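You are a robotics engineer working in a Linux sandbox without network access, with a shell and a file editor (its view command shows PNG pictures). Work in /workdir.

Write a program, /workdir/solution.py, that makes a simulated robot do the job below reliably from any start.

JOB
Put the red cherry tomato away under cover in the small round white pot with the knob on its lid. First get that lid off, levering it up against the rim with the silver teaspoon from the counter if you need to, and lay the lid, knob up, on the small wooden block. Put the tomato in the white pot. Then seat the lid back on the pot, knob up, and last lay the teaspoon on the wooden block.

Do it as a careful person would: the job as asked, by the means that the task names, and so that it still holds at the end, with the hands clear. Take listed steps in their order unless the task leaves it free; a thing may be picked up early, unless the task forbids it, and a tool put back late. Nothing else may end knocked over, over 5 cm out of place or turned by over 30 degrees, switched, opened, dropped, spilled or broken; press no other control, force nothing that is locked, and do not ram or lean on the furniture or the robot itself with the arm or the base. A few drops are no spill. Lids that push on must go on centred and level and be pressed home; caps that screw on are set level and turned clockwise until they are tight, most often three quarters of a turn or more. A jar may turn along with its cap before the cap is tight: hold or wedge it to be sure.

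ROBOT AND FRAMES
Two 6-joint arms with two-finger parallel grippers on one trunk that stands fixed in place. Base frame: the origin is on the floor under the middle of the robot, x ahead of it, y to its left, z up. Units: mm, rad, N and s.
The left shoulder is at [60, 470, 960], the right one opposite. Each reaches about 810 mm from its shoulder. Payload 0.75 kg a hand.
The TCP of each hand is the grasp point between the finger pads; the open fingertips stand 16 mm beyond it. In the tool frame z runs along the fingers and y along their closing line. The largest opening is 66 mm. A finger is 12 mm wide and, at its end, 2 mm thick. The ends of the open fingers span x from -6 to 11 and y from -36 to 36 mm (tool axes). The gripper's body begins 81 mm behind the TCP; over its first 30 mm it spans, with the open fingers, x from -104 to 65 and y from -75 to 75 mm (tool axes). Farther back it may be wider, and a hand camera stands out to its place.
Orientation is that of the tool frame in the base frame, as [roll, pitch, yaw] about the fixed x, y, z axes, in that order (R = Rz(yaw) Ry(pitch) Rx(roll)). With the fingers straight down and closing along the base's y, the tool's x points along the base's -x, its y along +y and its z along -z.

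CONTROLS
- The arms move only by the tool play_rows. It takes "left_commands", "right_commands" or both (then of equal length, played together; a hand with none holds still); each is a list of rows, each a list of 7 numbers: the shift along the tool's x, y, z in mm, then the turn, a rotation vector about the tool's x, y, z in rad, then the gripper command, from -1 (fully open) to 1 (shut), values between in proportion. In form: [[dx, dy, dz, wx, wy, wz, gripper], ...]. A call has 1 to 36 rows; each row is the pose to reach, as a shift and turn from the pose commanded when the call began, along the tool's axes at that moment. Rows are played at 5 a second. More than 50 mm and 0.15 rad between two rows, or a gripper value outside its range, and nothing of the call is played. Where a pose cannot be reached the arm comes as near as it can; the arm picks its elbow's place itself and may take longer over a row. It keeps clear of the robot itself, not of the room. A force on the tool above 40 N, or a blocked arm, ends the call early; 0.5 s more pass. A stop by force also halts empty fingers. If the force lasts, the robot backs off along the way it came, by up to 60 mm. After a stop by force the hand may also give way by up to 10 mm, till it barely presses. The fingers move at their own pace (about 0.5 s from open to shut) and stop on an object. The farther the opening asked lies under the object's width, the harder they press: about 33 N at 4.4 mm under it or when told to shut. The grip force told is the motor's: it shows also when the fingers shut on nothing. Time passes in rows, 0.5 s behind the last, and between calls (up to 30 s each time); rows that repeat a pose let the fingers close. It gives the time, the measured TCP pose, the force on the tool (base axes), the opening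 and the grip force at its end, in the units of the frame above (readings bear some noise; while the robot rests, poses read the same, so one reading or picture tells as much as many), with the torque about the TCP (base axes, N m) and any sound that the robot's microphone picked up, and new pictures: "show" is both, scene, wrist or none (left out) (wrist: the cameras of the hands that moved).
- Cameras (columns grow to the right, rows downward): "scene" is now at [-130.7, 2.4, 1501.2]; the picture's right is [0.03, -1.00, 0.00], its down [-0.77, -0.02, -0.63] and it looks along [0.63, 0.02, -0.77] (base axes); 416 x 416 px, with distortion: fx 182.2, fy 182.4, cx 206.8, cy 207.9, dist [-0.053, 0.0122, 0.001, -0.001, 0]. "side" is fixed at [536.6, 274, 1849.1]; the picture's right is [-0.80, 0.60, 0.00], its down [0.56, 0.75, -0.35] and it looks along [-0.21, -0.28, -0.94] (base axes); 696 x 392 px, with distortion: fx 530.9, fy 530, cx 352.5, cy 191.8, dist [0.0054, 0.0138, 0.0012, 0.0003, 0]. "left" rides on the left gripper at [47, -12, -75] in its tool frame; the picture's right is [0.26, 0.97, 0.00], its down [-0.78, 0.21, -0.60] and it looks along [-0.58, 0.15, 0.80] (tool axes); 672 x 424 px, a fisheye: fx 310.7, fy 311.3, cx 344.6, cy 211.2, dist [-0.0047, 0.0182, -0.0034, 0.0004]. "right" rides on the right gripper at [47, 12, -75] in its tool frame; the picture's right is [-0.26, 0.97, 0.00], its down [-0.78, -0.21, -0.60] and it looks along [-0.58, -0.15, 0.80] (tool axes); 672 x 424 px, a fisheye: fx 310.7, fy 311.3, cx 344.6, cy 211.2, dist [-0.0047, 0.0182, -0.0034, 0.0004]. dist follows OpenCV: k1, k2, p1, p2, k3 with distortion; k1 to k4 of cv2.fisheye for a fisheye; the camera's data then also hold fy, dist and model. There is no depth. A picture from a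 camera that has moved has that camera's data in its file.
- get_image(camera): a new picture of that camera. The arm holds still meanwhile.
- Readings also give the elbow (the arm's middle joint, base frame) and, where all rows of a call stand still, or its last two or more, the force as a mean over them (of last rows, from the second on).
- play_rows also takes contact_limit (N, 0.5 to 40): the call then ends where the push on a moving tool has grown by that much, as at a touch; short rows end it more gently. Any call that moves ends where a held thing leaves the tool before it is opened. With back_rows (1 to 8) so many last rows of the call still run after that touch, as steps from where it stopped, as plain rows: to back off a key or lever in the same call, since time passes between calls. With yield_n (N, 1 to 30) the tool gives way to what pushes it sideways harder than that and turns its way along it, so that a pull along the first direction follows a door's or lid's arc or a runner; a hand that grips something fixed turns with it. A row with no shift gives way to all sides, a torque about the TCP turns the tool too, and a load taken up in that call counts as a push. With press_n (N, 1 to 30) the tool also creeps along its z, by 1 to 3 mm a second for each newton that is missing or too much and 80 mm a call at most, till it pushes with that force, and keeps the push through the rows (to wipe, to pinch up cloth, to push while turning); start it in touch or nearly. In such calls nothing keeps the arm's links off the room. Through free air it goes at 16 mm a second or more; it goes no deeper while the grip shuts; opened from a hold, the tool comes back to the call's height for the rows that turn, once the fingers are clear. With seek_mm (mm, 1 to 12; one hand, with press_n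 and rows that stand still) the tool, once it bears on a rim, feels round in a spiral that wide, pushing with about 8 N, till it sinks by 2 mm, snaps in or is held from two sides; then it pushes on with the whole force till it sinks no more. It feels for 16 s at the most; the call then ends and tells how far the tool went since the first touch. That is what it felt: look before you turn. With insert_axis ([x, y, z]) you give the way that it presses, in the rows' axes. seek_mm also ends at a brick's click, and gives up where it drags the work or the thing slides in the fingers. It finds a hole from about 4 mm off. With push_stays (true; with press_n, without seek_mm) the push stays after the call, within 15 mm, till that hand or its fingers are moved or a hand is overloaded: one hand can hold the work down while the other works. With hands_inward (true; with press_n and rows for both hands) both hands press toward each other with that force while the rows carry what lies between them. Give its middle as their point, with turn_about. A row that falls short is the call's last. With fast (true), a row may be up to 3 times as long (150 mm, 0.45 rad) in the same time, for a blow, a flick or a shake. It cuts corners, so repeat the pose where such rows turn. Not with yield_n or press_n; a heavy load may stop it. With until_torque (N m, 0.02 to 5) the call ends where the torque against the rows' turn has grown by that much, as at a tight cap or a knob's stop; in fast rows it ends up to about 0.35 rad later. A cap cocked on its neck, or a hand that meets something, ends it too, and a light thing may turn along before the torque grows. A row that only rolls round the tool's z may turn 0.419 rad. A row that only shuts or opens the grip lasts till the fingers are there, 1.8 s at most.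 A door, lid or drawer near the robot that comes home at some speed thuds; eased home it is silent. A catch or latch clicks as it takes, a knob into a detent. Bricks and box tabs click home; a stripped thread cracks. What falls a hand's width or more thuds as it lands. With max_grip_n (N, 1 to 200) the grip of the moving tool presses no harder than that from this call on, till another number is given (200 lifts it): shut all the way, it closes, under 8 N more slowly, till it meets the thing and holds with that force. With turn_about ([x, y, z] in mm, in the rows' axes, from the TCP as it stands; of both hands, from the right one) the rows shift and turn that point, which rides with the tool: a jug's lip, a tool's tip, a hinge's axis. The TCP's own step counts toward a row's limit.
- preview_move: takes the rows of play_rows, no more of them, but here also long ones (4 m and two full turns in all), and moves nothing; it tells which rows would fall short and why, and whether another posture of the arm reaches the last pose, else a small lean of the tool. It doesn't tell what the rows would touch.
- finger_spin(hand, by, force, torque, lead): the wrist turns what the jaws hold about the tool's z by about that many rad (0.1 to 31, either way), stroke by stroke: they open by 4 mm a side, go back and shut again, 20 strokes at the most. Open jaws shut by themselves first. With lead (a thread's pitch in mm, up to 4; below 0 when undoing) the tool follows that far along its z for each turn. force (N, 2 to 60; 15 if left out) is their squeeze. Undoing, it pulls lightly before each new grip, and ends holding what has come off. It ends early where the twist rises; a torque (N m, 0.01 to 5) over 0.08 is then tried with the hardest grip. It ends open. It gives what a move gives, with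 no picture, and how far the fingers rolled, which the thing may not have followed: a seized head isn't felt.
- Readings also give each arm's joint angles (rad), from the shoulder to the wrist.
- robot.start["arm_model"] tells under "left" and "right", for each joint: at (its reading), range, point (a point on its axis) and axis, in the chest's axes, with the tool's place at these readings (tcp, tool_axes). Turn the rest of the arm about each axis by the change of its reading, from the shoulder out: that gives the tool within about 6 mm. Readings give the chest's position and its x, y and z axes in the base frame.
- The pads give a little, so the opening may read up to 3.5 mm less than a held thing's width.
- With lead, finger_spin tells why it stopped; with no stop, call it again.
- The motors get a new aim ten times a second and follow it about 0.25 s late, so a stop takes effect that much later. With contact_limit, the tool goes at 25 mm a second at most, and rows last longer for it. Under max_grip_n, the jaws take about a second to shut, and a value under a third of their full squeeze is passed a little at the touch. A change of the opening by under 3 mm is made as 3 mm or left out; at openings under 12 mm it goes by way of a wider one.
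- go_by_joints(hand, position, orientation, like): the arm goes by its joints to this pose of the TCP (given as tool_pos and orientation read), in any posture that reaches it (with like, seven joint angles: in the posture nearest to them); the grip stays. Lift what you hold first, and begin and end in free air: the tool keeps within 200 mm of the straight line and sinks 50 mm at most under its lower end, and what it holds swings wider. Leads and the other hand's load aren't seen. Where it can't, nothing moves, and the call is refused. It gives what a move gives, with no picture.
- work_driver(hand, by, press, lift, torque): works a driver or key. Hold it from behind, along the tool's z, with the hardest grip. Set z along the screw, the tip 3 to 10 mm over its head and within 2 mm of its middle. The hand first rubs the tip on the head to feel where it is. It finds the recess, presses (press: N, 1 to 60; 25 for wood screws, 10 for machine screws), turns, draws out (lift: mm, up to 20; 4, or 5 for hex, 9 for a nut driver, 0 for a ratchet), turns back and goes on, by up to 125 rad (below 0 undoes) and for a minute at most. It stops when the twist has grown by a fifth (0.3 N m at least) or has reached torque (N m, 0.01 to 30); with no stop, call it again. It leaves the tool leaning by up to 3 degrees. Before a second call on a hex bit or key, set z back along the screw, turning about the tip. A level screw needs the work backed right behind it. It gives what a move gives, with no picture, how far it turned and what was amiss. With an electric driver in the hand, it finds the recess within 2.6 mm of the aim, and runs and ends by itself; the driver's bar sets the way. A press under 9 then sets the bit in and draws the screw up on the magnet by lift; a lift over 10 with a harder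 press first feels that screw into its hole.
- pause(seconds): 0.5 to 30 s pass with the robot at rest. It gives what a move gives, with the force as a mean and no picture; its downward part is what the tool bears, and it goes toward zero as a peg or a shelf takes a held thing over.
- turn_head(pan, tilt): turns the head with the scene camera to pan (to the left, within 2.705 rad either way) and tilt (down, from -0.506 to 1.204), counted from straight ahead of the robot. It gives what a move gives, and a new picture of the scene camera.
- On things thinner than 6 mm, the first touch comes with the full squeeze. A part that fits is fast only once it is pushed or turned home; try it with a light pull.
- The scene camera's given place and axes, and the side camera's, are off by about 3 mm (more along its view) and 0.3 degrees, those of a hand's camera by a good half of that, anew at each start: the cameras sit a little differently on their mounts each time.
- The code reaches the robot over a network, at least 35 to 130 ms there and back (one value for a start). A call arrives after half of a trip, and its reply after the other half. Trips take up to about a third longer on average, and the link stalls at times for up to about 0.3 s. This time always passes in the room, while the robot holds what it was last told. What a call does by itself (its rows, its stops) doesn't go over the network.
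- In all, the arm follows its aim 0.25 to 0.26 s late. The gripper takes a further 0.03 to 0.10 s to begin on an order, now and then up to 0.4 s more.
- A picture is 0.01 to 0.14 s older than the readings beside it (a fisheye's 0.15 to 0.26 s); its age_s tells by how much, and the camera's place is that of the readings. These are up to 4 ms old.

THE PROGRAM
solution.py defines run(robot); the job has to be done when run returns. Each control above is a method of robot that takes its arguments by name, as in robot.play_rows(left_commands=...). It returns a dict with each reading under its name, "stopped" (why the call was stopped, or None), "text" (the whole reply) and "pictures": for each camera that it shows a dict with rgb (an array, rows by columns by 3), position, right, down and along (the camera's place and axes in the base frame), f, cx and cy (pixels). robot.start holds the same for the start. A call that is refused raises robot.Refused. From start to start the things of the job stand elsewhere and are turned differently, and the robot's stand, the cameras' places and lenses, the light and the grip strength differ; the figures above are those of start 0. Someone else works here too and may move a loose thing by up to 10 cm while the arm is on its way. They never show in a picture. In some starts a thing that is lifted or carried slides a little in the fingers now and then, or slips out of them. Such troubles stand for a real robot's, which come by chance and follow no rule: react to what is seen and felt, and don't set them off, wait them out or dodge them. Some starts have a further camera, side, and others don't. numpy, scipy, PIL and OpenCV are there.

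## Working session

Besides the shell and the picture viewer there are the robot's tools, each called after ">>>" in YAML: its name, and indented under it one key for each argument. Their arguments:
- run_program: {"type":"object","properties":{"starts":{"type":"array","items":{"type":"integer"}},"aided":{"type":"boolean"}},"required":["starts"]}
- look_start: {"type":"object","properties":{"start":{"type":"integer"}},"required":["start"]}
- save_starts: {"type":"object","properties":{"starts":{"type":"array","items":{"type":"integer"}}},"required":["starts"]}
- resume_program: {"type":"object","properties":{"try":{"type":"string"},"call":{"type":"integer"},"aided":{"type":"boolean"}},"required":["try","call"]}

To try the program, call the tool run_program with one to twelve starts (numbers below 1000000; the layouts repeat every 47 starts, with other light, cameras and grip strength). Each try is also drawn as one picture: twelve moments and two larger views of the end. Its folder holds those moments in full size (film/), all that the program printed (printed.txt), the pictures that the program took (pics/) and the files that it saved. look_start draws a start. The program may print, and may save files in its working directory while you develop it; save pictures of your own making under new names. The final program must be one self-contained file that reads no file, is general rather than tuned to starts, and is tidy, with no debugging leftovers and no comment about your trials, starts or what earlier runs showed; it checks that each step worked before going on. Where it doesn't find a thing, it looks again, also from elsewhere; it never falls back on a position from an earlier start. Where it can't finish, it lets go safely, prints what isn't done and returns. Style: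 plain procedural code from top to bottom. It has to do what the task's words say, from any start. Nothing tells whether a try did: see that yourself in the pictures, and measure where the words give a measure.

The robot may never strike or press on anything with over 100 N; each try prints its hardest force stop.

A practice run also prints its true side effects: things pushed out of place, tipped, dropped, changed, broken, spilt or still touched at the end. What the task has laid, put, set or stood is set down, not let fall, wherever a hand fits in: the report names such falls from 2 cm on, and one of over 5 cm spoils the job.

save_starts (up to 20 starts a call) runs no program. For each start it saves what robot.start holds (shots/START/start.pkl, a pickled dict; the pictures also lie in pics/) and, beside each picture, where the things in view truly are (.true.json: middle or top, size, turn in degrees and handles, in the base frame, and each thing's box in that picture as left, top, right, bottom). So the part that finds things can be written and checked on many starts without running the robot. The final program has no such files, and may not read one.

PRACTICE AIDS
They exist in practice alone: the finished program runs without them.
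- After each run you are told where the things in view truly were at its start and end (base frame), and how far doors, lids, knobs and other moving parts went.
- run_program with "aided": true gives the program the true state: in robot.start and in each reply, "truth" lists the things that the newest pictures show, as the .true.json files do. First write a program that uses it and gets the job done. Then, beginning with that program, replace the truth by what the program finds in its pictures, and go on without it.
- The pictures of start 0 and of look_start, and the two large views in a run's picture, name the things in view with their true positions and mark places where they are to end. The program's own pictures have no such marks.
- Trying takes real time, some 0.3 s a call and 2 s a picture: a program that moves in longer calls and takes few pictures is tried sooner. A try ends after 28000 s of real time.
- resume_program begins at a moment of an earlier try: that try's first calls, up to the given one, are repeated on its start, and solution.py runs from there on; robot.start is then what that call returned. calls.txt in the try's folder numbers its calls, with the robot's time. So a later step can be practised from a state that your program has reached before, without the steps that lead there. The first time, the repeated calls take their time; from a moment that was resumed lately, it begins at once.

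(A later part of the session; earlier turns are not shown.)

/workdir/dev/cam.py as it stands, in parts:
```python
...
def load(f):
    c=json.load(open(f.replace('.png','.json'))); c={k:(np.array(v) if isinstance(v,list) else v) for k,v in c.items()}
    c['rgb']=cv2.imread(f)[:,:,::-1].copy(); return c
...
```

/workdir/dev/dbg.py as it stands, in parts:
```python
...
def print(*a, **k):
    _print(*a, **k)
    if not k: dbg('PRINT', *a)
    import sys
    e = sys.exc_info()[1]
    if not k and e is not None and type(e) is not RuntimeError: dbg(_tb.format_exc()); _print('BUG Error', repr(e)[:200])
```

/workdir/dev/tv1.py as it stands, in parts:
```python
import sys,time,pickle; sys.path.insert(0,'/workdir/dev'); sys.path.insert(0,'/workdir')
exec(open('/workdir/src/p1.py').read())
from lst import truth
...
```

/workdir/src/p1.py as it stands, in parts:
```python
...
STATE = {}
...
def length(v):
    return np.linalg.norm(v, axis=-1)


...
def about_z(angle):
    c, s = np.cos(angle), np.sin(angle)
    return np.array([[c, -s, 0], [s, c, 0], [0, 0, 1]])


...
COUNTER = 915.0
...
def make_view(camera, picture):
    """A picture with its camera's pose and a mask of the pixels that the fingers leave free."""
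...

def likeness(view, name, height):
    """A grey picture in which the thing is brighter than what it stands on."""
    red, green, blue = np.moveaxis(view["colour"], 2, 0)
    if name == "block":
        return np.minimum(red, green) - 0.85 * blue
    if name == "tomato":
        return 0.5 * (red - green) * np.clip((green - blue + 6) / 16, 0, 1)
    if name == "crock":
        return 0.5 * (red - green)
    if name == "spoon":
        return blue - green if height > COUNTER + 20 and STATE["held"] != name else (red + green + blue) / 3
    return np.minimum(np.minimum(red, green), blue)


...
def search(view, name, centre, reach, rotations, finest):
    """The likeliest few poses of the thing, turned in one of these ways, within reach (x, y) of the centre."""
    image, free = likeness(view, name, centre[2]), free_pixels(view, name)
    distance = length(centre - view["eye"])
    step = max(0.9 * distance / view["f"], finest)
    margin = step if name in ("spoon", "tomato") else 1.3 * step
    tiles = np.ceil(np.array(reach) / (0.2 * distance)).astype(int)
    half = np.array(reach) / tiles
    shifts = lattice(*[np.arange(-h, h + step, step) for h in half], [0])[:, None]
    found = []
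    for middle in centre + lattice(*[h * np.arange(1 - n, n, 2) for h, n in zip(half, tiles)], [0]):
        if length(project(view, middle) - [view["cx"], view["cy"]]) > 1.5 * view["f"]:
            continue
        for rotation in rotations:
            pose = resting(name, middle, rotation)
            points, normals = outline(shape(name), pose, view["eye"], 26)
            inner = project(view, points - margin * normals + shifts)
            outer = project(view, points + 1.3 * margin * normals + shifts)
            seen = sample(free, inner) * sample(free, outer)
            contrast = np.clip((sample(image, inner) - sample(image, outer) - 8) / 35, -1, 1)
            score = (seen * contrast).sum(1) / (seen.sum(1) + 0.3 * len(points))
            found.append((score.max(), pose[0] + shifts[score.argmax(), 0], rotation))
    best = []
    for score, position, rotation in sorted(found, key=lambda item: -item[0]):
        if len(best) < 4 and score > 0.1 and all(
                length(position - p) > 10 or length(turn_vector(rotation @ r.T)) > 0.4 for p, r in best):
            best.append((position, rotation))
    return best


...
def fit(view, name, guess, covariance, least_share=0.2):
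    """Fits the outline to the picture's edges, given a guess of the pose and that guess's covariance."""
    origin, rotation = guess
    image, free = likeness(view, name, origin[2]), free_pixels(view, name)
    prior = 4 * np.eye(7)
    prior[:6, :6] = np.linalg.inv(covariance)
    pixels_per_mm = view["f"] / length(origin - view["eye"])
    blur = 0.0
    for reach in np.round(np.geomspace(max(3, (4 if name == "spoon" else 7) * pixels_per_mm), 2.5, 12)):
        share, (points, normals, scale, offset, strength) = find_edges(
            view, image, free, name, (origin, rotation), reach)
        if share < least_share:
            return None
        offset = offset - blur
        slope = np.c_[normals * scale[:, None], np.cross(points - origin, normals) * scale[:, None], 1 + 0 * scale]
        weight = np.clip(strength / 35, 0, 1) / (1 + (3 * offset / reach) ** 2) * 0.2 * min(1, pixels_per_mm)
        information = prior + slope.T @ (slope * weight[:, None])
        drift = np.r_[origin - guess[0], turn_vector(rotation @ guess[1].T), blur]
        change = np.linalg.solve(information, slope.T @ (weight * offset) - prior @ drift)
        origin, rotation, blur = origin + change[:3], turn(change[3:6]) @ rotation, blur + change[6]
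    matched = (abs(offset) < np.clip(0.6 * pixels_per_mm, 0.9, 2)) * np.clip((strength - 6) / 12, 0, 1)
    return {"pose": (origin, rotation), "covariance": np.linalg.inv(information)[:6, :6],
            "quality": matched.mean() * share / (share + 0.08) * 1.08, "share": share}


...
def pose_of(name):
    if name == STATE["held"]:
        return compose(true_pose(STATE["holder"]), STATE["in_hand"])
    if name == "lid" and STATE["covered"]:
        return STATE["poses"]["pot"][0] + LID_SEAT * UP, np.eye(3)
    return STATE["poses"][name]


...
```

View /tmp/a.png

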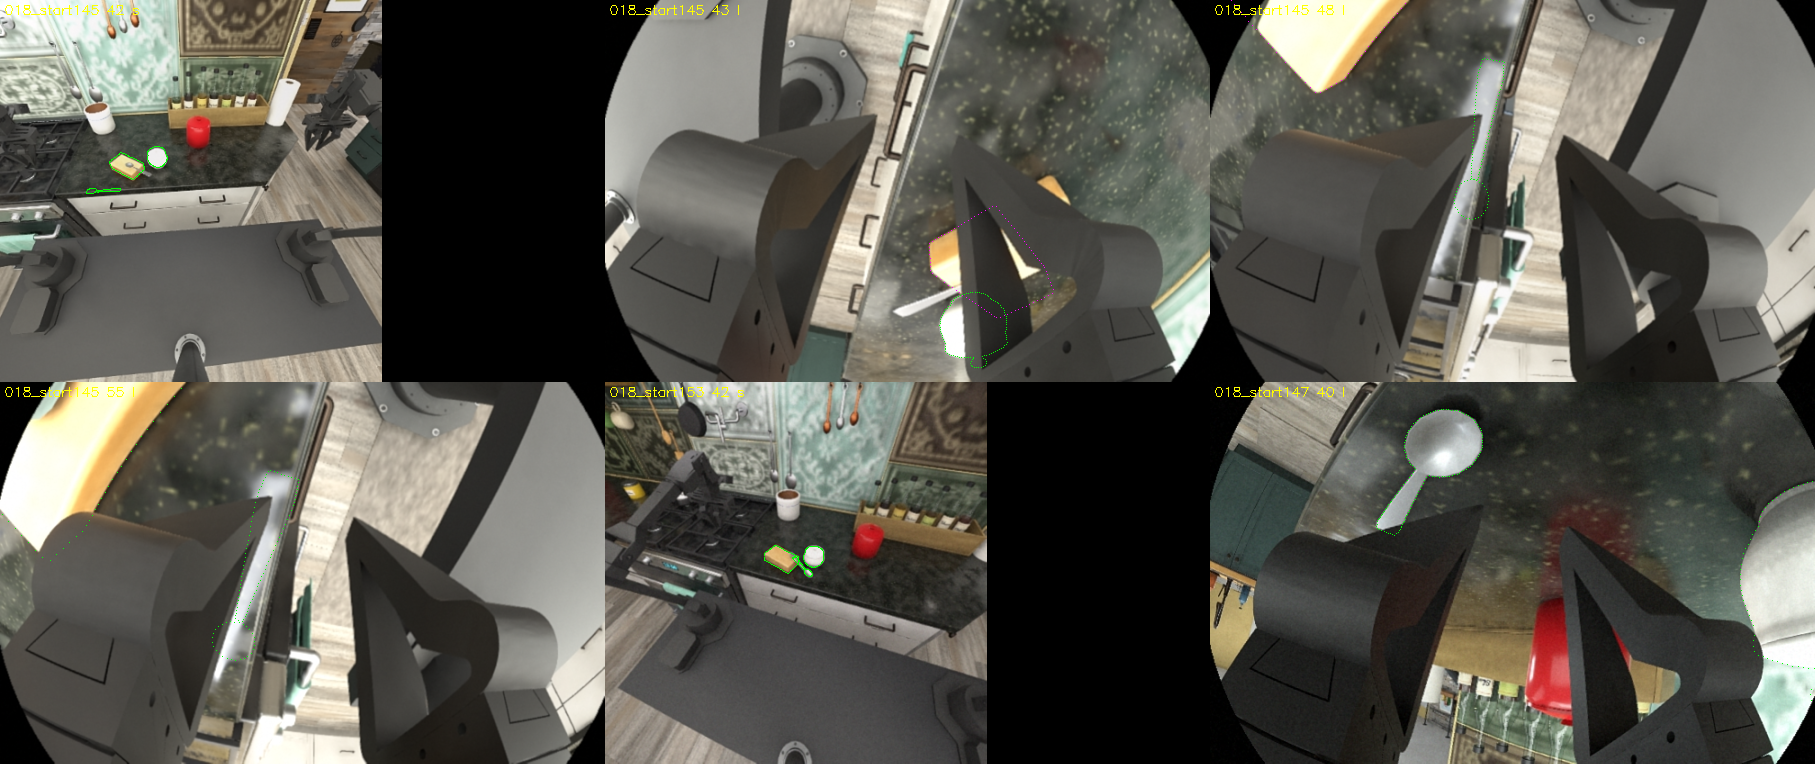

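```bash
cd /workdir; for d in runs/01[1-8]_start*; do [ -f $d/dbg.txt ] || continue; python3 - $d <<'E'
import sys,re
L=open(sys.argv[1]+'/dbg.txt').read().split('\n')
last=None
for i,l in enumerate(L):
    m=re.match(r'\[ *(\d+)\] VIEW (\d+) (\w+)',l)
    if m:
        if m[3]=='scene' and last and last[0]==int(m[1])-1 and last[1]!='scene':
            nxt=[x[6:70] for x in L[i+1:i+6] if re.match(r'\[ *\d+\]    \w+ +q',x) and ('spoon' in x or 'tomato' in x)]
            print(sys.argv[1][-12:],m[2],nxt[:2])
        last=(int(m[1]),m[3])
E
done | grep -v 018_start145 | cut -c1-200
```

```text
/011_start15 23 ['   spoon  q0.91 s1.00 at [322.7  30.1 914.9] err [-2.3  0.1  0.4']
/011_start15 25 ['   spoon  q0.90 s1.00 at [322.5  30.2 914.9] err [-2.5  0.2  0.4']
/014_start95 75 ['   spoon  q0.78 s1.00 at [404.3  15.9 915. ] err [-51.7  70.9   ', '   spoon  q0.78 s1.00 at [396.1  30.2 914.9] err [-59.9  85.2   ']
s/017_start0 20 ['   tomato q0.98 s1.00 at [ 539.1 -198.7  915. ] err [ 7.1  7.3 -', '   spoon  q0.93 s1.00 at [405.9 -36.1 914.9] err [5.9 4.9 0.4] 1']
s/017_start0 47 ['   tomato q0.96 s1.00 at [ 539.6 -198.7  915.1] err [ 7.6  7.3 -', '   spoon  q0.93 s1.00 at [405.8 -35.4 914.8] err [5.8 5.6 0.3] 1']
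017_start104 46 ['   tomato q1.00 s1.00 at [ 543.  -110.9  915.1] err [ 1.   3.1 -', '   spoon  q0.92 s1.00 at [482.5 -66.7 915. ] err [1.5 3.3 0.5] 0']
/017_start15 18 ['   tomato q0.89 s1.00 at [359.2 -82.6 915.1] err [-4.8  1.4 -0.4', '   spoon  q0.89 s1.00 at [321.5  30.6 914.9] err [-3.5  0.6  0.4']
/017_start15 20 ['   tomato q0.85 s1.00 at [359.1 -82.8 915.1] err [-4.9  1.2 -0.4', '   spoon  q0.91 s1.00 at [321.4  30.4 914.9] err [-3.6  0.4  0.4']
/017_start15 22 ['   tomato q0.89 s1.00 at [359.  -82.8 915.1] err [-5.   1.3 -0.4', '   spoon  q0.88 s1.00 at [321.3  30.4 914.9] err [-3.7  0.4  0.4']
/017_start15 49 ['   tomato q0.86 s1.00 at [359.1 -82.8 915. ] err [-4.9  1.2 -0.5', '   spoon  q0.89 s1.00 at [321.6  30.1 914.7] err [-3.4  0.1  0.2']
/017_start95 20 ['   tomato q0.90 s1.00 at [ 462.6 -257.   915. ] err [ 4.6  9.  -', '   spoon  q0.98 s1.00 at [449.5 -57.1 915. ] err [3.5 6.9 0.5] 0']
/017_start95 24 ['   tomato q0.86 s1.00 at [ 461.8 -256.8  915. ] err [ 3.8  9.2 -', '   spoon  q0.98 s1.00 at [449.  -56.8 915. ] err [3.  7.2 0.5] 0']
/017_start95 46 ['   tomato q0.93 s1.00 at [ 462.3 -257.8  915. ] err [ 4.3  8.2 -', '   spoon  q0.98 s1.00 at [449.1 -56.8 915. ] err [3.1 7.2 0.5] 0']
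/017_start95 48 ['   tomato q0.89 s1.00 at [ 461.9 -257.5  915. ] err [ 3.9  8.5 -', '   spoon  q0.98 s1.00 at [448.8 -56.6 915. ] err [2.8 7.4 0.5] 0']
/017_start95 50 ['   tomato q0.86 s1.00 at [ 461.6 -257.3  915. ] err [ 3.6  8.7 -', '   spoon  q0.98 s1.00 at [448.6 -56.4 915.1] err [2.6 7.6 0.6] 0']
018_start147 47 ['   spoon  q0.78 s1.00 at [401.1 250.5 915. ] err [-72.9  76.5  -', '   spoon  q0.78 s1.00 at [401.1 250.7 915. ] err [-72.9  76.7  -']
018_start147 49 ['   spoon  q0.77 s1.00 at [401.  250.4 915. ] err [-73.   76.4  -']
018_start147 51 ['   spoon  q0.79 s1.00 at [401.  251.6 915. ] err [-73.   77.6  -']
018_start147 54 ['   spoon  q0.78 s1.00 at [400.9 236.4 915. ] err [-73.1  62.4  -']
018_start147 57 ['   spoon  q0.84 s1.00 at [396.1 220.8 915. ] err [-77.9  46.8  -']
018_start147 59 ['   spoon  q0.83 s1.00 at [396.3 220.  915. ] err [-77.7  46.   -']
018_start147 62 ['   spoon  q0.78 s1.00 at [401.2 250.2 915. ] err [-72.8  76.2  -', '   spoon  q0.78 s1.00 at [401.2 250.7 915. ] err [-72.8  76.7  -']
018_start147 64 ['   spoon  q0.77 s1.00 at [401.2 250.4 915. ] err [-72.8  76.4  -']
018_start147 67 ['   spoon  q0.78 s1.00 at [410.5 240.8 915.2] err [-63.5  66.8  -']
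018_start147 69 ['   spoon  q0.77 s1.00 at [410.6 240.9 915.2] err [-63.4  66.9  -', '   spoon  q0.77 s1.00 at [400.8 249.6 915.2] err [-73.2  75.6  -']
018_start147 71 ['   spoon  q0.79 s1.00 at [400.8 249.6 915.2] err [-73.2  75.6  -', '   spoon  q0.79 s1.00 at [400.7 219.1 915.2] err [-73.3  45.1  -']
018_start147 73 ['   spoon  q0.84 s1.00 at [400.7 202.1 915.2] err [-73.3  28.1  -']
018_start147 75 ['   spoon  q0.79 s1.00 at [400.7 207.3 915.2] err [-73.3  33.3  -']
```

```bash
cd /workdir; for s in 143 147; do echo == $s; n=$(grep -n "INDUCED DROP spoon\|held thing left" runs/018_start$s/dbg.txt | head -1| cut -d: -f1); tail -n +$n runs/018_start$s/dbg.txt | grep -v "  move \|   pot \|   lid  \|  block \|RECOVER\|PICK_UP\|fingers left [23]\|STOPPED\|TOUCH" | cut -c1-150 | head -62; done
```

```text
== 143
[112] PRINT laying the teaspoon on the block: the left arm was stopped: stopped in row 3 (left hand): the held thing left the tool; the commanded pose
[116] VIEWS_AROUND
[119] VIEW 39 scene
[119]    spoon  q0.99 s1.00 at [331.8  11.8 915. ] err [-1.2  3.8  0.5] 1deg 
[119] CHOOSE spoon block 1.80 left lean 0 world 0 pad [0. 0. 0.] q [-1.04  0.88  0.77  0.    1.49  0.33]
[122] VIEW 40 left [ 324.2   46.5 1032.8] lean 0
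[122]    spoon  q0.97 s1.00 at [332.8   9.  915. ] err [-0.2  1.   0.5] 0deg 
[124] VIEW 41 left [332.5   7.6 966.6] lean 0
[124]    spoon  q0.95 s0.71 at [331.5   9.2 915. ] err [-1.5  1.2  0.5] 0deg 
[126]   fingers left 0 -> 9.7 f 20.8
[128] VIEW 42 left [331.2   5.8 958. ] lean 1
[128]    HOLD spoon q0.94 s0.54 grip pt [ 4.3  1.  14.2] up [-0.014 -0.002 -1.   ] tilt 0.4 at [331.4  10.1 941.7] err [-0.6  3.   1.2] tt1 0deg w 9.7
[128] LINE_UP spoon block
[129] VIEW 43 left [331.2   5.8 958. ] lean 1
[131] VIEW 44 left [415.  174.4 992.6] lean 1
[131]    HOLD spoon q0.89 s0.43 grip pt [ 4.  -0.4 15.7] up [-0.001  0.    -1.   ] tilt 0.8 at [411.3 175.1 974.8] err [-1.8  3.2 -0.7] tt1 1deg w 9.7
[133] INDUCED DROP spoon 68 [416. 175. 993.]
[133] PRINT laying the teaspoon on the block: the left arm was stopped: induced drop
[137] VIEWS_AROUND
[140] VIEW 45 scene
[140]    spoon  q0.97 s1.00 at [399.2 198.6 915. ] err [-1.8  3.6  0.5] 1deg 
[140] CHOOSE spoon block 5.58 left lean 10 world 10 pad [18.  0.  1.] q [-0.66  0.7   1.08  0.01  1.53  0.05]
[143] VIEW 46 left [ 406.1  202.5 1037.4] lean 10
[143]    spoon  q0.81 s1.00 at [399.9 198.3 915. ] err [-1.1  3.3  0.5] -0deg 
[145] VIEW 47 left [425.7 184.6 966.2] lean 10
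[145]    spoon  q0.95 s0.61 at [400.1 198.5 915. ] err [-0.9  3.5  0.5] -0deg 
[147]   fingers left 0 -> 0.0 f 26.0
[147] PRINT laying the teaspoon on the block: the fingers have missed the spoon
[151] VIEWS_AROUND
[154] VIEW 48 scene
[154]    spoon  q0.97 s1.00 at [390.  185.7 915. ] err [-1.   3.7  0.5] 1deg 
[154] CHOOSE spoon block 4.50 left lean 40 world 40 pad [0. 0. 4.] q [-1.    0.36  1.78  0.86  0.89 -1.67]
[157] VIEW 49 left [289.3 170.4 987.3] lean 40
[157]    spoon  q0.96 s0.77 at [390.  184.6 915. ] err [-1.   2.6  0.5] 1deg 
[159] VIEW 50 left [357.  179.5 959.8] lean 40
[159]    spoon  q0.99 s0.85 at [389.3 185.4 915. ] err [-1.7  3.4  0.5] 1deg 
[161]   fingers left 0 -> 9.9 f 23.4
[162] PRINT laying the teaspoon on the block: the left arm was stopped: stopped in row 7 (left hand): the held thing left the tool; the commanded pose
[166] VIEWS_AROUND
[169] VIEW 51 scene
[169]    spoon  q0.98 s1.00 at [389.7 184.2 915. ] err [-1.3  3.2  0.5] 0deg 
[169] CHOOSE spoon block 1.16 left lean 10 world 10 pad [0. 0. 1.] q [-0.78  0.45  1.48  0.15  1.11 -0.97]
[172] VIEW 52 left [ 335.5  177.  1026.6] lean 10
[172]    spoon  q0.97 s1.00 at [390.7 184.2 915. ] err [-0.3  3.2  0.5] 0deg 
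[174] VIEW 53 left [382.4 183.2 968.3] lean 10
[174]    spoon  q0.96 s0.79 at [389.8 184.5 914.9] err [-1.2  3.5  0.4] 0deg 
[176]   fingers left 0 -> 9.9 f 20.9
[178] VIEW 54 left [392.8 185.7 957. ] lean 10
[178]    HOLD spoon q0.89 s0.42 grip pt [ 4.  -1.5 15.1] up [-0.187 -0.01  -0.982] tilt 0.9 at [391.7 184.1 939.4] err [-1.3  3.1  1.9] 1deg w 9.9
[178] LINE_UP spoon block
[179] VIEW 55 left [392.8 185.7 957. ] lean 10
[181] VIEW 56 left [413.7 218.1 993. ] lean 11
[181]    HOLD spoon q0.75 s0.40 grip pt [ 6.8 -0.7 17.1] up [-0.187  0.015 -0.982] tilt 1.6 at [410.1 218.3 972.9] err [-1.9  3.4  0.4] tt1 0deg w 9.2
[183] VIEW 57 left [360.7 273.  995.1] lean 11
[183]    HOLD spoon q0.57 s0.41 grip pt [ 6.2 -1.  16.7] up [-0.166  0.018 -0.986] tilt 1.3 at [357.6 273.2 975.5] err [-1.4  2.3 -0. ] tt1 -1deg w 9.
[183] SET_DOWN
[188] VIEW 58 left [ 311.4  291.8 1065.3] lean 10
[188]    spoon  q0.89 s0.92 at [357.5 271.7 955. ] err [-1.5  3.7  0.5] -0deg 
[190] END 393.4 cpu 41 {'left': array([-13.,   0.,  -1.,  56.,  18., -19.,   2.,  -1.,  -1.]), 'right': array([ 13.,  13.,  -2., -26.,  -9.,  18.,  -1
== 147
[132] INDUCED DROP spoon 119 [445. -99. 953.]
[132] PRINT laying the teaspoon on the block: the left arm was stopped: induced drop
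[136] VIEWS_AROUND
[139] VIEW 45 scene
[139]    spoon  q0.78 s1.00 at [401.1 250.5 915. ] err [-72.9  76.5  -8.5] tt90 78deg 
[139] CHOOSE spoon block 3.65 left lean 0 world 0 pad [18.  0.  0.] q [-0.54  0.4   1.55  0.    1.19  1.04]
[142] VIEW 46 left [ 402.7  301.9 1033.3] lean 0
[143] VIEW 47 scene
[143]    spoon  q0.78 s1.00 at [401.1 250.5 915. ] err [-72.9  76.5  -8.5] tt90 78deg REJECTED
[143]    spoon  q0.78 s1.00 at [401.1 250.7 915. ] err [-72.9  76.7  -8.5] tt90 -103deg 
[143] CHOOSE spoon block 1.87 left lean 0 world 0 pad [-50.   0.   0.] q [-0.46  0.35  1.61  0.    1.18  1.13]
[146] VIEW 48 left [ 403.6  334.9 1032.9] lean 0
[147] VIEW 49 scene
[147]    spoon  q0.77 s1.00 at [401.  250.4 915. ] err [-73.   76.4  -8.5] tt90 -103deg 
[149] VIEW 50 left [402.6 298.7 969.2] lean 1
[150] VIEW 51 scene
[150]    spoon  q0.79 s1.00 at [401.  251.6 915. ] err [-73.   77.6  -8.5] tt90 -103deg 
[152]   fingers left 0 -> 0.0 f 24.7
[152] PRINT laying the teaspoon on the block: the fingers have missed the spoon
[156] VIEWS_AROUND
[159] VIEW 52 scene
[159]    spoon  q0.77 s1.00 at [401.2 249.8 915. ] err [-72.8  75.8  -8.5] tt90 -103deg 
[159] CHOOSE spoon block 2.26 left lean 0 world 0 pad [-50.   0.   0.] q [-0.46  0.35  1.62  0.    1.17 -2.  ]
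[162] VIEW 53 left [ 400.5  264.3 1033.3] lean 0
[163] VIEW 54 scene
[163]    spoon  q0.78 s1.00 at [400.9 236.4 915. ] err [-73.1  62.4  -8.5] tt90 -103deg 
[165] VIEW 55 left [401.8 287.8 967.9] lean 0
[165]    spoon  q0.56 s0.50 at [395.7 222.3 915. ] err [-78.3  48.3  -8.5] tt90 -98deg 
[165] CHOOSE spoon block 1.82 left lean 10 world 10 pad [18.  0.  1.] q [-0.73  0.58  1.29  0.12  1.4  -2.39]
[168] VIEW 56 left [ 402.3  149.3 1025.9] lean 9
[169] VIEW 57 scene
[169]    spoon  q0.84 s1.00 at [396.1 220.8 915. ] err [-77.9  46.8  -8.5] tt90 -98deg 
[171] VIEW 58 left [398.9 196.2 968.7] lean 10
[172] VIEW 59 scene
[172]    spoon  q0.83 s1.00 at [396.3 220.  915. ] err [-77.7  46.   -8.5] tt90 -98deg 
[174]   fingers left 0 -> 0.0 f 2.3
[174] PRINT laying the teaspoon on the block: the fingers have missed the spoon
[178] VIEWS_AROUND
[181] VIEW 60 scene
[181]    spoon  q0.76 s1.00 at [401.2 250.2 915. ] err [-72.8  76.2  -8.5] tt90 78deg 
[181] CHOOSE spoon block 3.69 left lean 25 world 25 pad [0. 0. 3.] q [-0.78  0.51  1.45  0.42  1.36 -2.04]
[184] VIEW 61 left [ 367.7  176.8 1009. ] lean 25
[185] VIEW 62 scene
[185]    spoon  q0.78 s1.00 at [401.2 250.2 915. ] err [-72.8  76.2  -8.5] tt90 78deg REJECTED
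[185]    spoon  q0.78 s1.00 at [401.2 250.7 915. ] err [-72.8  76.7  -8.5] tt90 -103deg 
[185] CHOOSE spoon block 2.45 left lean 20 world 20 pad [-50.   0.   2.] q [-0.26  0.29  1.74 -0.39  1.06 -1.63]
[188] VIEW 63 left [ 402.1  307.9 1039.4] lean 20
[189] VIEW 64 scene
[189]    spoon  q0.77 s1.00 at [401.2 250.4 915. ] err [-72.8  76.4  -8.5] tt90 -103deg 
[191] VIEW 65 left [402.9 319.2 967.4] lean 20
[191]    spoon  q0.65 s0.45 at [409.8 241.  915.2] err [-64.2  67.   -8.3] tt90 -104deg 
[191] CHOOSE spoon block 3.03 left lean 20 world 20 pad [-50.   0.   2.] q [-0.28  0.33  1.68 -0.39  1.07 -1.64]
[194] VIEW 66 left [ 413.7  298.6 1039.6] lean 20
[195] VIEW 67 scene
[195]    spoon  q0.78 s1.00 at [410.5 240.8 915.2] err [-63.5  66.8  -8.3] tt90 -104deg 
[197] VIEW 68 left [413.  310.4 966.1] lean 20
[197]    spoon  q0.55 s0.55 at [410.6 240.9 915.2] err [-63.5  66.9  -8.3] tt90 -104deg REJECTED
[198] VIEW 69 scene
[198]    spoon  q0.77 s1.00 at [410.6 240.9 915.2] err [-63.4  66.9  -8.3] tt90 -104deg REJECTED
[198]    spoon  q0.77 s1.00 at [400.8 249.6 915.2] err [-73.2  75.6  -8.3] tt90 78deg 
[198] CHOOSE spoon block 3.66 left lean 35 world 35 pad [-50.   0.   3.] q [-0.86  0.85  0.94  0.4   1.81  0.72]
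[202] VIEW 70 left [ 411.1  152.8 1028.9] lean 33
```

```bash
cd /workdir; cat > dev/spoonq.py <<'E'
import pickle, glob, sys, types, numpy as np, cv2
G=types.ModuleType('g'); exec(''.join(open(f'/workdir/src/{p}.py').read() for p in ('p1','p2','p3')),G.__dict__); S=G.STATE
old=G.likeness
def mk(k,t,lo):
    def f(view,name,height=0):
        if name!='spoon': return old(view,name,height)
        r,g,b=np.moveaxis(view['colour'],2,0)
        return np.maximum(b-k*np.maximum(0,r-b-t),lo)
    return f
def mk2(k,t,lo):
    def f(view,name,height=0):
        if name!='spoon': return old(view,name,height)
        r,g,b=np.moveaxis(view['colour'],2,0)
        return np.maximum(b-k*np.maximum(0,r-b-t*r),lo)
    return f
V={'old':old,'2/15/30':mk(2,15,30),'1/15/0':mk(1,15,0),'1/0/-99':mk(1,0,-99),'2/.1/20':mk2(2,.1,20),'3/.15/20':mk2(3,.15,20)}
res={}
for d in sorted(glob.glob('/workdir/runs/01[148]_start*')):
    try: D=pickle.load(open(d+'/log.pkl','rb'))
    except Exception: continue
    for i,v in enumerate(D['views']):
        t=v['truth'].get('teaspoon'); st=D['views'][min(i+1,len(D['views'])-1)]['state']
        if not t or t.get('tilt',0)>8: continue
        S.clear(); S.update(v['state']); S['offsets']=st['offsets']; S['least_bend']=.42
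        view=G.make_view(v['camera'],{**v['pic'],'rgb':cv2.imdecode(v['png'],1)})
        pose=(np.array(t['centre'])-[0,0,3.5],G.about_z(np.radians(t['yaw'])))
        held=S['held']=='spoon'
        if held: pose=G.pose_of('spoon')
        elif 'spoon' in S['poses'] and G.length(S['poses']['spoon'][0]-pose[0])<15 and 'spoon' in st['poses'] and G.length(st['poses']['spoon'][0]-pose[0])<15: pose=st['poses']['spoon']
        if v['camera']!='scene' and G.length(pose[0]-view['eye'])>260: continue
        kind=('held' if held else 'block' if pose[0][2]>940 else 'counter')+' '+('scene' if v['camera']=='scene' else 'hand')
        if held: kind+=' over' if G.length((pose[0]-S['poses']['block'][0])[:2])<70 else ''
        row=[]
        for n,f in V.items():
            G.likeness=f; r=G.fit(view,'spoon',pose,np.diag([6,6,4,.03,.03,.1])**2,least_share=.4)
            row.append(r['quality'] if r else np.nan)
        if not np.isnan(row).any(): res.setdefault(kind,[]).append(row)
print(list(V))
for k,r in sorted(res.items()):
    print(k,len(r)); 
    for p in (0,5,25,50): print('   ',p,np.percentile(r,p,axis=0).round(2))
E
time python3 dev/spoonq.py
```

```text
['old', '2/15/30', '1/15/0', '1/0/-99', '2/.1/20', '3/.15/20']
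block hand 27
    0 [0.   0.22 0.24 0.19 0.26 0.25]
    5 [0.01 0.76 0.69 0.64 0.76 0.76]
    25 [0.8  0.9  0.89 0.89 0.89 0.84]
    50 [0.84 0.94 0.93 0.93 0.95 0.93]
block scene 16
    0 [0.64 0.56 0.46 0.48 0.55 0.57]
    5 [0.64 0.57 0.53 0.55 0.56 0.66]
    25 [0.64 0.58 0.59 0.59 0.58 0.7 ]
    50 [0.64 0.61 0.61 0.61 0.63 0.71]
counter hand 242
    0 [0.31 0.14 0.3  0.28 0.15 0.15]
    5 [0.85 0.71 0.78 0.76 0.72 0.72]
    25 [0.93 0.92 0.92 0.92 0.92 0.92]
    50 [0.96 0.95 0.95 0.95 0.95 0.95]
counter scene 66
    0 [0.73 0.73 0.74 0.75 0.74 0.73]
    5 [0.79 0.8  0.79 0.8  0.79 0.79]
    25 [0.89 0.89 0.89 0.89 0.89 0.89]
    50 [0.93 0.91 0.92 0.92 0.91 0.91]
held hand 75
    0 [0.07 0.05 0.05 0.06 0.06 0.06]
    5 [0.26 0.35 0.22 0.25 0.37 0.36]
    25 [0.85 0.86 0.86 0.85 0.86 0.86]
    50 [0.89 0.89 0.89 0.9  0.89 0.89]
held hand over 22
    0 [0.08 0.08 0.1  0.11 0.24 0.23]
    5 [0.1  0.15 0.16 0.18 0.47 0.32]
    25 [0.45 0.88 0.87 0.89 0.9  0.9 ]
    50 [0.63 0.91 0.9  0.9  0.91 0.91]
real	0m38.596s
user	0m38.276s
sys	0m0.358s
```

```bash
cd /workdir; python3 - <<'E'
s=open('dev/spoonq.py').read()
s=s.replace("V={'old'","""def mk3(k,t,lo):
    def f(view,name,height=0):
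        if name!='spoon': return old(view,name,height)
        r,g,b=np.moveaxis(view['colour'],2,0)
        return np.maximum((r+g+b)/3-k*np.maximum(0,r-b-t),lo)
    return f
def mk4(k,t,lo):
    def f(view,name,height=0):
        if name!='spoon': return old(view,name,height)
        r,g,b=np.moveaxis(view['colour'],2,0)
        return (r+g+b)/3*np.clip(1-(r-b-t)/k,lo,1)
    return f
V={'old'""")
s=s.replace(s[s.index("V={'old'"):s.index("res={}")],"V={'old':old,'3/.15/20':mk2(3,.15,20),'g2/25':mk3(2,25,20),'g3/35':mk3(3,35,20),'m80/25':mk4(80,25,0.1),'m120/20':mk4(120,20,0),'m60/35':mk4(60,35,0.2)}\n")
s=s.replace("        if not np.isnan","        if row[1]<row[0]-.15 or kind=='block scene': print(d[-12:],i,kind,np.round(row,2))\n        if not np.isnan")
open('dev/spoonq.py','w').write(s)
E
python3 dev/spoonq.py
```

```text
/011_start19 8 counter hand [0.98 0.71 0.72 0.72 0.72 0.73 0.73]
/011_start19 9 counter hand [0.98 0.5  0.75 0.73 0.77 0.8  0.77]
/011_start19 12 counter hand [0.93 0.44 0.53 0.53 0.55 0.63 0.56]
/011_start53 14 counter hand [0.99 0.82 0.92 0.96 0.96 0.96 0.98]
s/011_start8 8 counter hand [0.95 0.79 0.9  0.94 0.95 0.95 0.95]
014_start101 40 counter hand [0.98 0.69 0.78 0.84 0.82 0.85 0.85]
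014_start101 41 counter hand [0.92 0.15 0.4  0.5  0.55 0.59 0.61]
014_start101 42 counter hand [0.79 0.34 0.32 0.34 0.33 0.33 0.32]
014_start101 43 counter hand [0.89 0.56 0.66 0.71 0.7  0.72 0.73]
014_start102 24 counter hand [0.95 0.71 0.88 0.89 0.93 0.93 0.92]
018_start144 37 counter hand [1.   0.85 0.95 0.97 0.99 0.99 0.98]
018_start145 42 block scene [0.65 0.78 0.8  0.86 0.86 0.8  0.91]
018_start145 44 block scene [0.64 0.72 0.84 0.88 0.88 0.82 0.92]
018_start145 46 block scene [0.65 0.7  0.82 0.88 0.88 0.8  0.93]
018_start145 47 block scene [0.65 0.75 0.8  0.85 0.85 0.79 0.92]
018_start145 50 block scene [0.64 0.78 0.82 0.87 0.86 0.8  0.92]
018_start145 52 block scene [0.65 0.76 0.8  0.85 0.85 0.79 0.92]
018_start145 54 block scene [0.64 0.7  0.83 0.89 0.88 0.8  0.93]
018_start145 57 block scene [0.65 0.7  0.84 0.9  0.89 0.81 0.93]
018_start145 59 block scene [0.64 0.7  0.84 0.89 0.88 0.82 0.93]
018_start145 60 block scene [0.64 0.77 0.81 0.85 0.84 0.79 0.91]
018_start145 62 block scene [0.65 0.71 0.84 0.87 0.86 0.8  0.92]
018_start145 64 block scene [0.64 0.68 0.83 0.88 0.87 0.8  0.92]
018_start145 65 block scene [0.64 0.76 0.8  0.86 0.85 0.8  0.91]
018_start145 67 block scene [0.64 0.69 0.83 0.87 0.87 0.81 0.93]
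018_start145 69 block scene [0.64 0.7  0.82 0.87 0.87 0.8  0.92]
018_start147 39 counter hand [0.97 0.79 0.93 0.94 0.96 0.97 0.97]
018_start147 42 counter hand [0.62 0.44 0.5  0.58 0.63 0.63 0.63]
018_start148 35 counter hand [0.97 0.77 0.8  0.81 0.82 0.82 0.82]
018_start148 36 counter hand [0.98 0.76 0.78 0.78 0.8  0.83 0.81]
018_start148 37 held hand [0.93 0.74 0.73 0.73 0.73 0.73 0.73]
018_start148 38 held hand [0.92 0.73 0.73 0.73 0.74 0.74 0.74]
018_start148 40 block scene [0.89 0.57 0.41 0.68 0.69 0.57 0.9 ]
['old', '3/.15/20', 'g2/25', 'g3/35', 'm80/25', 'm120/20', 'm60/35']
block hand 27
    0 [0.   0.25 0.44 0.46 0.42 0.38 0.39]
    5 [0.01 0.76 0.63 0.71 0.68 0.61 0.71]
    25 [0.8  0.84 0.87 0.87 0.91 0.88 0.87]
    50 [0.84 0.93 0.95 0.94 0.95 0.95 0.94]
block scene 16
    0 [0.64 0.57 0.41 0.68 0.69 0.57 0.9 ]
    5 [0.64 0.66 0.7  0.81 0.8  0.73 0.91]
    25 [0.64 0.7  0.8  0.86 0.85 0.8  0.92]
    50 [0.64 0.71 0.82 0.87 0.86 0.8  0.92]
counter hand 242
    0 [0.31 0.15 0.31 0.31 0.31 0.31 0.31]
    5 [0.85 0.72 0.78 0.78 0.79 0.8  0.79]
    25 [0.93 0.92 0.92 0.92 0.92 0.92 0.92]
    50 [0.96 0.95 0.95 0.95 0.95 0.95 0.95]
counter scene 66
    0 [0.73 0.73 0.72 0.72 0.73 0.73 0.73]
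    5 [0.79 0.79 0.79 0.79 0.79 0.79 0.79]
    25 [0.89 0.89 0.89 0.89 0.89 0.89 0.89]
    50 [0.93 0.91 0.93 0.93 0.93 0.93 0.93]
held hand 75
    0 [0.07 0.06 0.03 0.06 0.05 0.05 0.06]
    5 [0.26 0.36 0.34 0.29 0.27 0.27 0.27]
    25 [0.85 0.86 0.85 0.85 0.85 0.85 0.85]
    50 [0.89 0.89 0.89 0.89 0.89 0.89 0.89]
held hand over 22
    0 [0.08 0.23 0.1  0.1  0.09 0.08 0.11]
    5 [0.1  0.32 0.14 0.16 0.15 0.15 0.16]
    25 [0.45 0.9  0.9  0.9  0.9  0.87 0.9 ]
    50 [0.63 0.91 0.91 0.91 0.91 0.9  0.91]
```

```bash
cd /workdir; python3 dev/sheet.py - /tmp/a.png 3 0.9 011_start19:9,12 014_start101:41,42 018_start148:36,37
```

```text
(no output)
```

View /tmp/a.png

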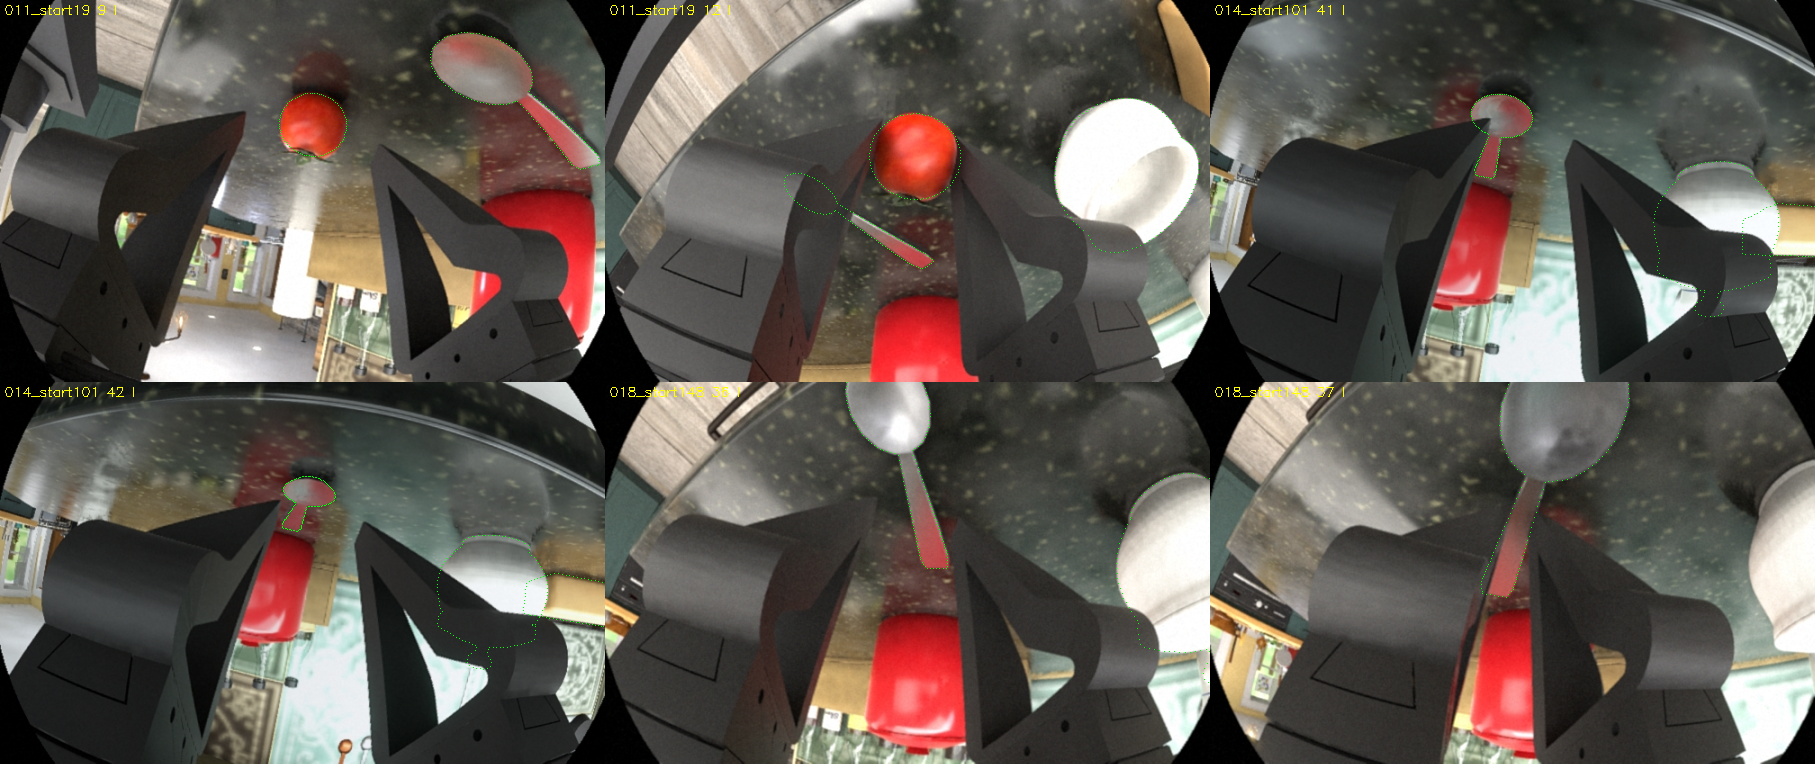

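```bash
cd /workdir; python3 - <<'E'
s=open('dev/spoonq.py').read()
s=s.replace("np.clip(1-(r-b-t)/k,lo,1)","np.clip(1-(g-b-t)/k,lo,1)")
s=s.replace(s[s.index("V={'old'"):s.index("res={}")],"V={'old':old,'40/20':mk4(40,20,.2),'30/15':mk4(30,15,.2),'60/15':mk4(60,15,.2),'40/10':mk4(40,10,0.2),'25/25':mk4(25,25,.2),'40/20/.4':mk4(40,20,.4)}\n")
s=s.replace(" or kind=='block scene'"," or row[1]<.6")
open('dev/spoonq.py','w').write(s)
E
python3 dev/spoonq.py
```

```text
/011_start56 27 held hand [0.47 0.4  0.39 0.52 0.39 0.43 0.4 ]
/011_start56 28 held hand [0.38 0.41 0.4  0.38 0.4  0.38 0.41]
/011_start59 27 held hand [0.14 0.14 0.15 0.15 0.13 0.14 0.14]
014_start101 44 held hand [0.07 0.07 0.07 0.07 0.07 0.07 0.07]
014_start101 45 held hand [0.07 0.07 0.07 0.07 0.05 0.07 0.07]
014_start101 46 held hand over [0.09 0.12 0.1  0.11 0.09 0.12 0.1 ]
014_start101 47 held hand over [0.08 0.09 0.09 0.1  0.08 0.1  0.08]
014_start102 42 counter hand [0.31 0.31 0.31 0.31 0.3  0.31 0.31]
/014_start98 41 counter hand [0.48 0.48 0.48 0.48 0.48 0.48 0.48]
018_start147 40 counter hand [0.52 0.52 0.52 0.51 0.55 0.52 0.52]
018_start147 43 held hand [0.22 0.22 0.21 0.22 0.21 0.22 0.22]
018_start147 44 held hand [0.28 0.28 0.28 0.28 0.28 0.28 0.28]
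018_start148 42 block hand [0.   0.57 0.51 0.38 0.51 0.57 0.53]
['old', '40/20', '30/15', '60/15', '40/10', '25/25', '40/20/.4']
block hand 27
    0 [0.   0.57 0.51 0.38 0.51 0.57 0.53]
    5 [0.01 0.77 0.78 0.77 0.79 0.77 0.79]
    25 [0.8  0.91 0.89 0.9  0.89 0.89 0.89]
    50 [0.84 0.96 0.94 0.96 0.95 0.93 0.93]
block scene 16
    0 [0.64 0.94 0.71 0.84 0.68 0.95 0.79]
    5 [0.64 0.94 0.72 0.85 0.68 0.96 0.79]
    25 [0.64 0.94 0.73 0.86 0.7  0.96 0.8 ]
    50 [0.64 0.94 0.74 0.86 0.71 0.97 0.82]
counter hand 242
    0 [0.31 0.31 0.31 0.31 0.3  0.31 0.31]
    5 [0.85 0.85 0.84 0.85 0.85 0.85 0.85]
    25 [0.93 0.93 0.93 0.93 0.93 0.93 0.93]
    50 [0.96 0.96 0.96 0.96 0.96 0.96 0.96]
counter scene 66
    0 [0.73 0.73 0.73 0.73 0.73 0.73 0.73]
    5 [0.79 0.79 0.79 0.79 0.79 0.79 0.79]
    25 [0.89 0.89 0.89 0.89 0.89 0.89 0.89]
    50 [0.93 0.93 0.93 0.93 0.93 0.93 0.93]
held hand 76
    0 [0.07 0.07 0.07 0.07 0.05 0.07 0.07]
    5 [0.27 0.26 0.26 0.27 0.26 0.27 0.26]
    25 [0.85 0.86 0.86 0.86 0.86 0.86 0.86]
    50 [0.89 0.9  0.9  0.9  0.89 0.9  0.9 ]
held hand over 22
    0 [0.08 0.09 0.09 0.1  0.08 0.1  0.08]
    5 [0.1  0.16 0.13 0.15 0.13 0.16 0.14]
    25 [0.45 0.89 0.88 0.89 0.89 0.89 0.89]
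    50 [0.63 0.91 0.91 0.91 0.91 0.91 0.9 ]
```

```bash
cd /workdir; python3 - <<'E'
p='src/p1.py'; s=open(p).read()
s=s.replace("def likeness(view, name, height):","def likeness(view, name):")
s=s.replace('''return blue - green if height > COUNTER + 20 and STATE["held"] != name else (red + green + blue) / 3''','''return (red + green + blue) / 3 * np.clip(1.5 - (green - blue) / 40, 0.2, 1)''')
s=s.replace("likeness(view, name, centre[2])","likeness(view, name)").replace("likeness(view, name, origin[2])","likeness(view, name)")
open(p,'w').write(s)
E
grep -n "likeness" src/*.py dev/*.py | grep -v spoonq | cut -c1-140; python3 dev/sheet.py - /tmp/a.png 3 0.9 011_start56:27,28 011_start59:27 014_start101:44,47 018_start147:43; grep -h "HOLD spoon" runs/011_start56/dbg.txt runs/011_start59/dbg.txt runs/014_start101/dbg.txt runs/018_start147/dbg.txt | cut -c1-170
```

```text
src/p1.py:285:def likeness(view, name):
src/p1.py:329:    image, free = likeness(view, name), free_pixels(view, name)
src/p1.py:377:    image, free = likeness(view, name), free_pixels(view, name)
[ 76]    HOLD spoon q0.39 s0.70 grip pt [ 4.3  0.  19. ] up [-0.771 -0.001 -0.637] tilt 0.2 at [439.6 -49.  939.6] err [-3.4 -7.   0.1] -0deg w 7.9
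[ 80]    HOLD spoon q0.65 s0.72 grip pt [ 3.8 -0.7 17.2] up [-0.764  0.097 -0.637] tilt 5.3 at [356.6 325.7 984.7] err [ 2.9 -0.4  4.1] 1deg w 7.9
[ 82]    HOLD spoon q0.44 s0.58 grip pt [ 3.8 -0.7 17.2] up [-0.764  0.097 -0.637] tilt 0.3 at [470.8 255.3 975.5] err [0.8 0.3 3. ] 1deg w 7.9
[ 74]    HOLD spoon q0.22 s0.45 grip pt [ 8.7  0.  18.5] up [-0.52  -0.    -0.854] tilt 0.7 at [388.  -24.9 940.1] err [-11.   -9.8  -0.4] 1deg w 7.0
[ 91]    HOLD spoon q0.90 s0.52 grip pt [ 4.4  1.2 14.9] up [ 0.07  -0.003 -0.998] tilt 0.5 at [359.2  77.8 942.4] err [4.2 2.8 1.9] 0deg w 9.4
[ 94]    HOLD spoon q0.85 s0.49 grip pt [ 7.3  1.4 14.8] up [ 0.052 -0.005 -0.999] tilt 1.0 at [353.2 343.3 982.4] err [4.2 2.2 1.9] -0deg w 9.1
[ 96]    HOLD spoon q0.89 s0.46 grip pt [ 7.7  0.2 16.3] up [ 0.084 -0.016 -0.996] tilt 2.1 at [405.1 274.7 975.9] err [4.1 3.9 1.4] -1deg w 9.1
[125]    HOLD spoon q0.07 s0.76 grip pt [ 5.5  0.  19.7] up [-0.777 -0.005 -0.629] tilt 0.3 at [ 419.7 -105.4  935.9] err [-1.2  3.6 -0.6] 2deg w 7.5
[129]    HOLD spoon q0.09 s0.76 grip pt [ 5.5  0.  19.7] up [-0.777 -0.005 -0.629] tilt 0.0 at [453.4 227.1 977.2] err [ 4.4  9.1 -1.3] 1deg w 7.5
[131]    HOLD spoon q0.08 s0.75 grip pt [ 5.5  0.  19.7] up [-0.777 -0.005 -0.629] tilt 0.2 at [454.3 226.6 977.2] err [ 5.3  9.6 -1.3] 1deg w 7.5
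[129]    HOLD spoon q0.20 s0.69 grip pt [ 3.2 -0.  17.4] up [-0.711  0.006 -0.703] tilt 0.5 at [ 452.  -106.2  936.9] err [2.  5.8 1.4] tt1 -0deg w 8.1
[229]    HOLD spoon q0.91 s0.43 grip pt [49.4  1.1 32. ] up [ 0.327  0.003 -0.945] tilt 1.3 at [473.2 169.8 941. ] err [5.1 4.8 1.5] 1deg w 16.6
[232]    HOLD spoon q0.91 s0.44 grip pt [48.7  1.6 33.9] up [ 0.348  0.002 -0.937] tilt 1.5 at [572.2 207.  974.1] err [5.3 6.  1.6] tt1 0deg w 16.6
[234]    HOLD spoon q0.86 s0.47 grip pt [48.   2.6 35.6] up [ 0.387  0.015 -0.922] tilt 2.8 at [500.3 239.5 974.9] err [ 5.4  4.4 -1.7] -1deg w 16.6
```

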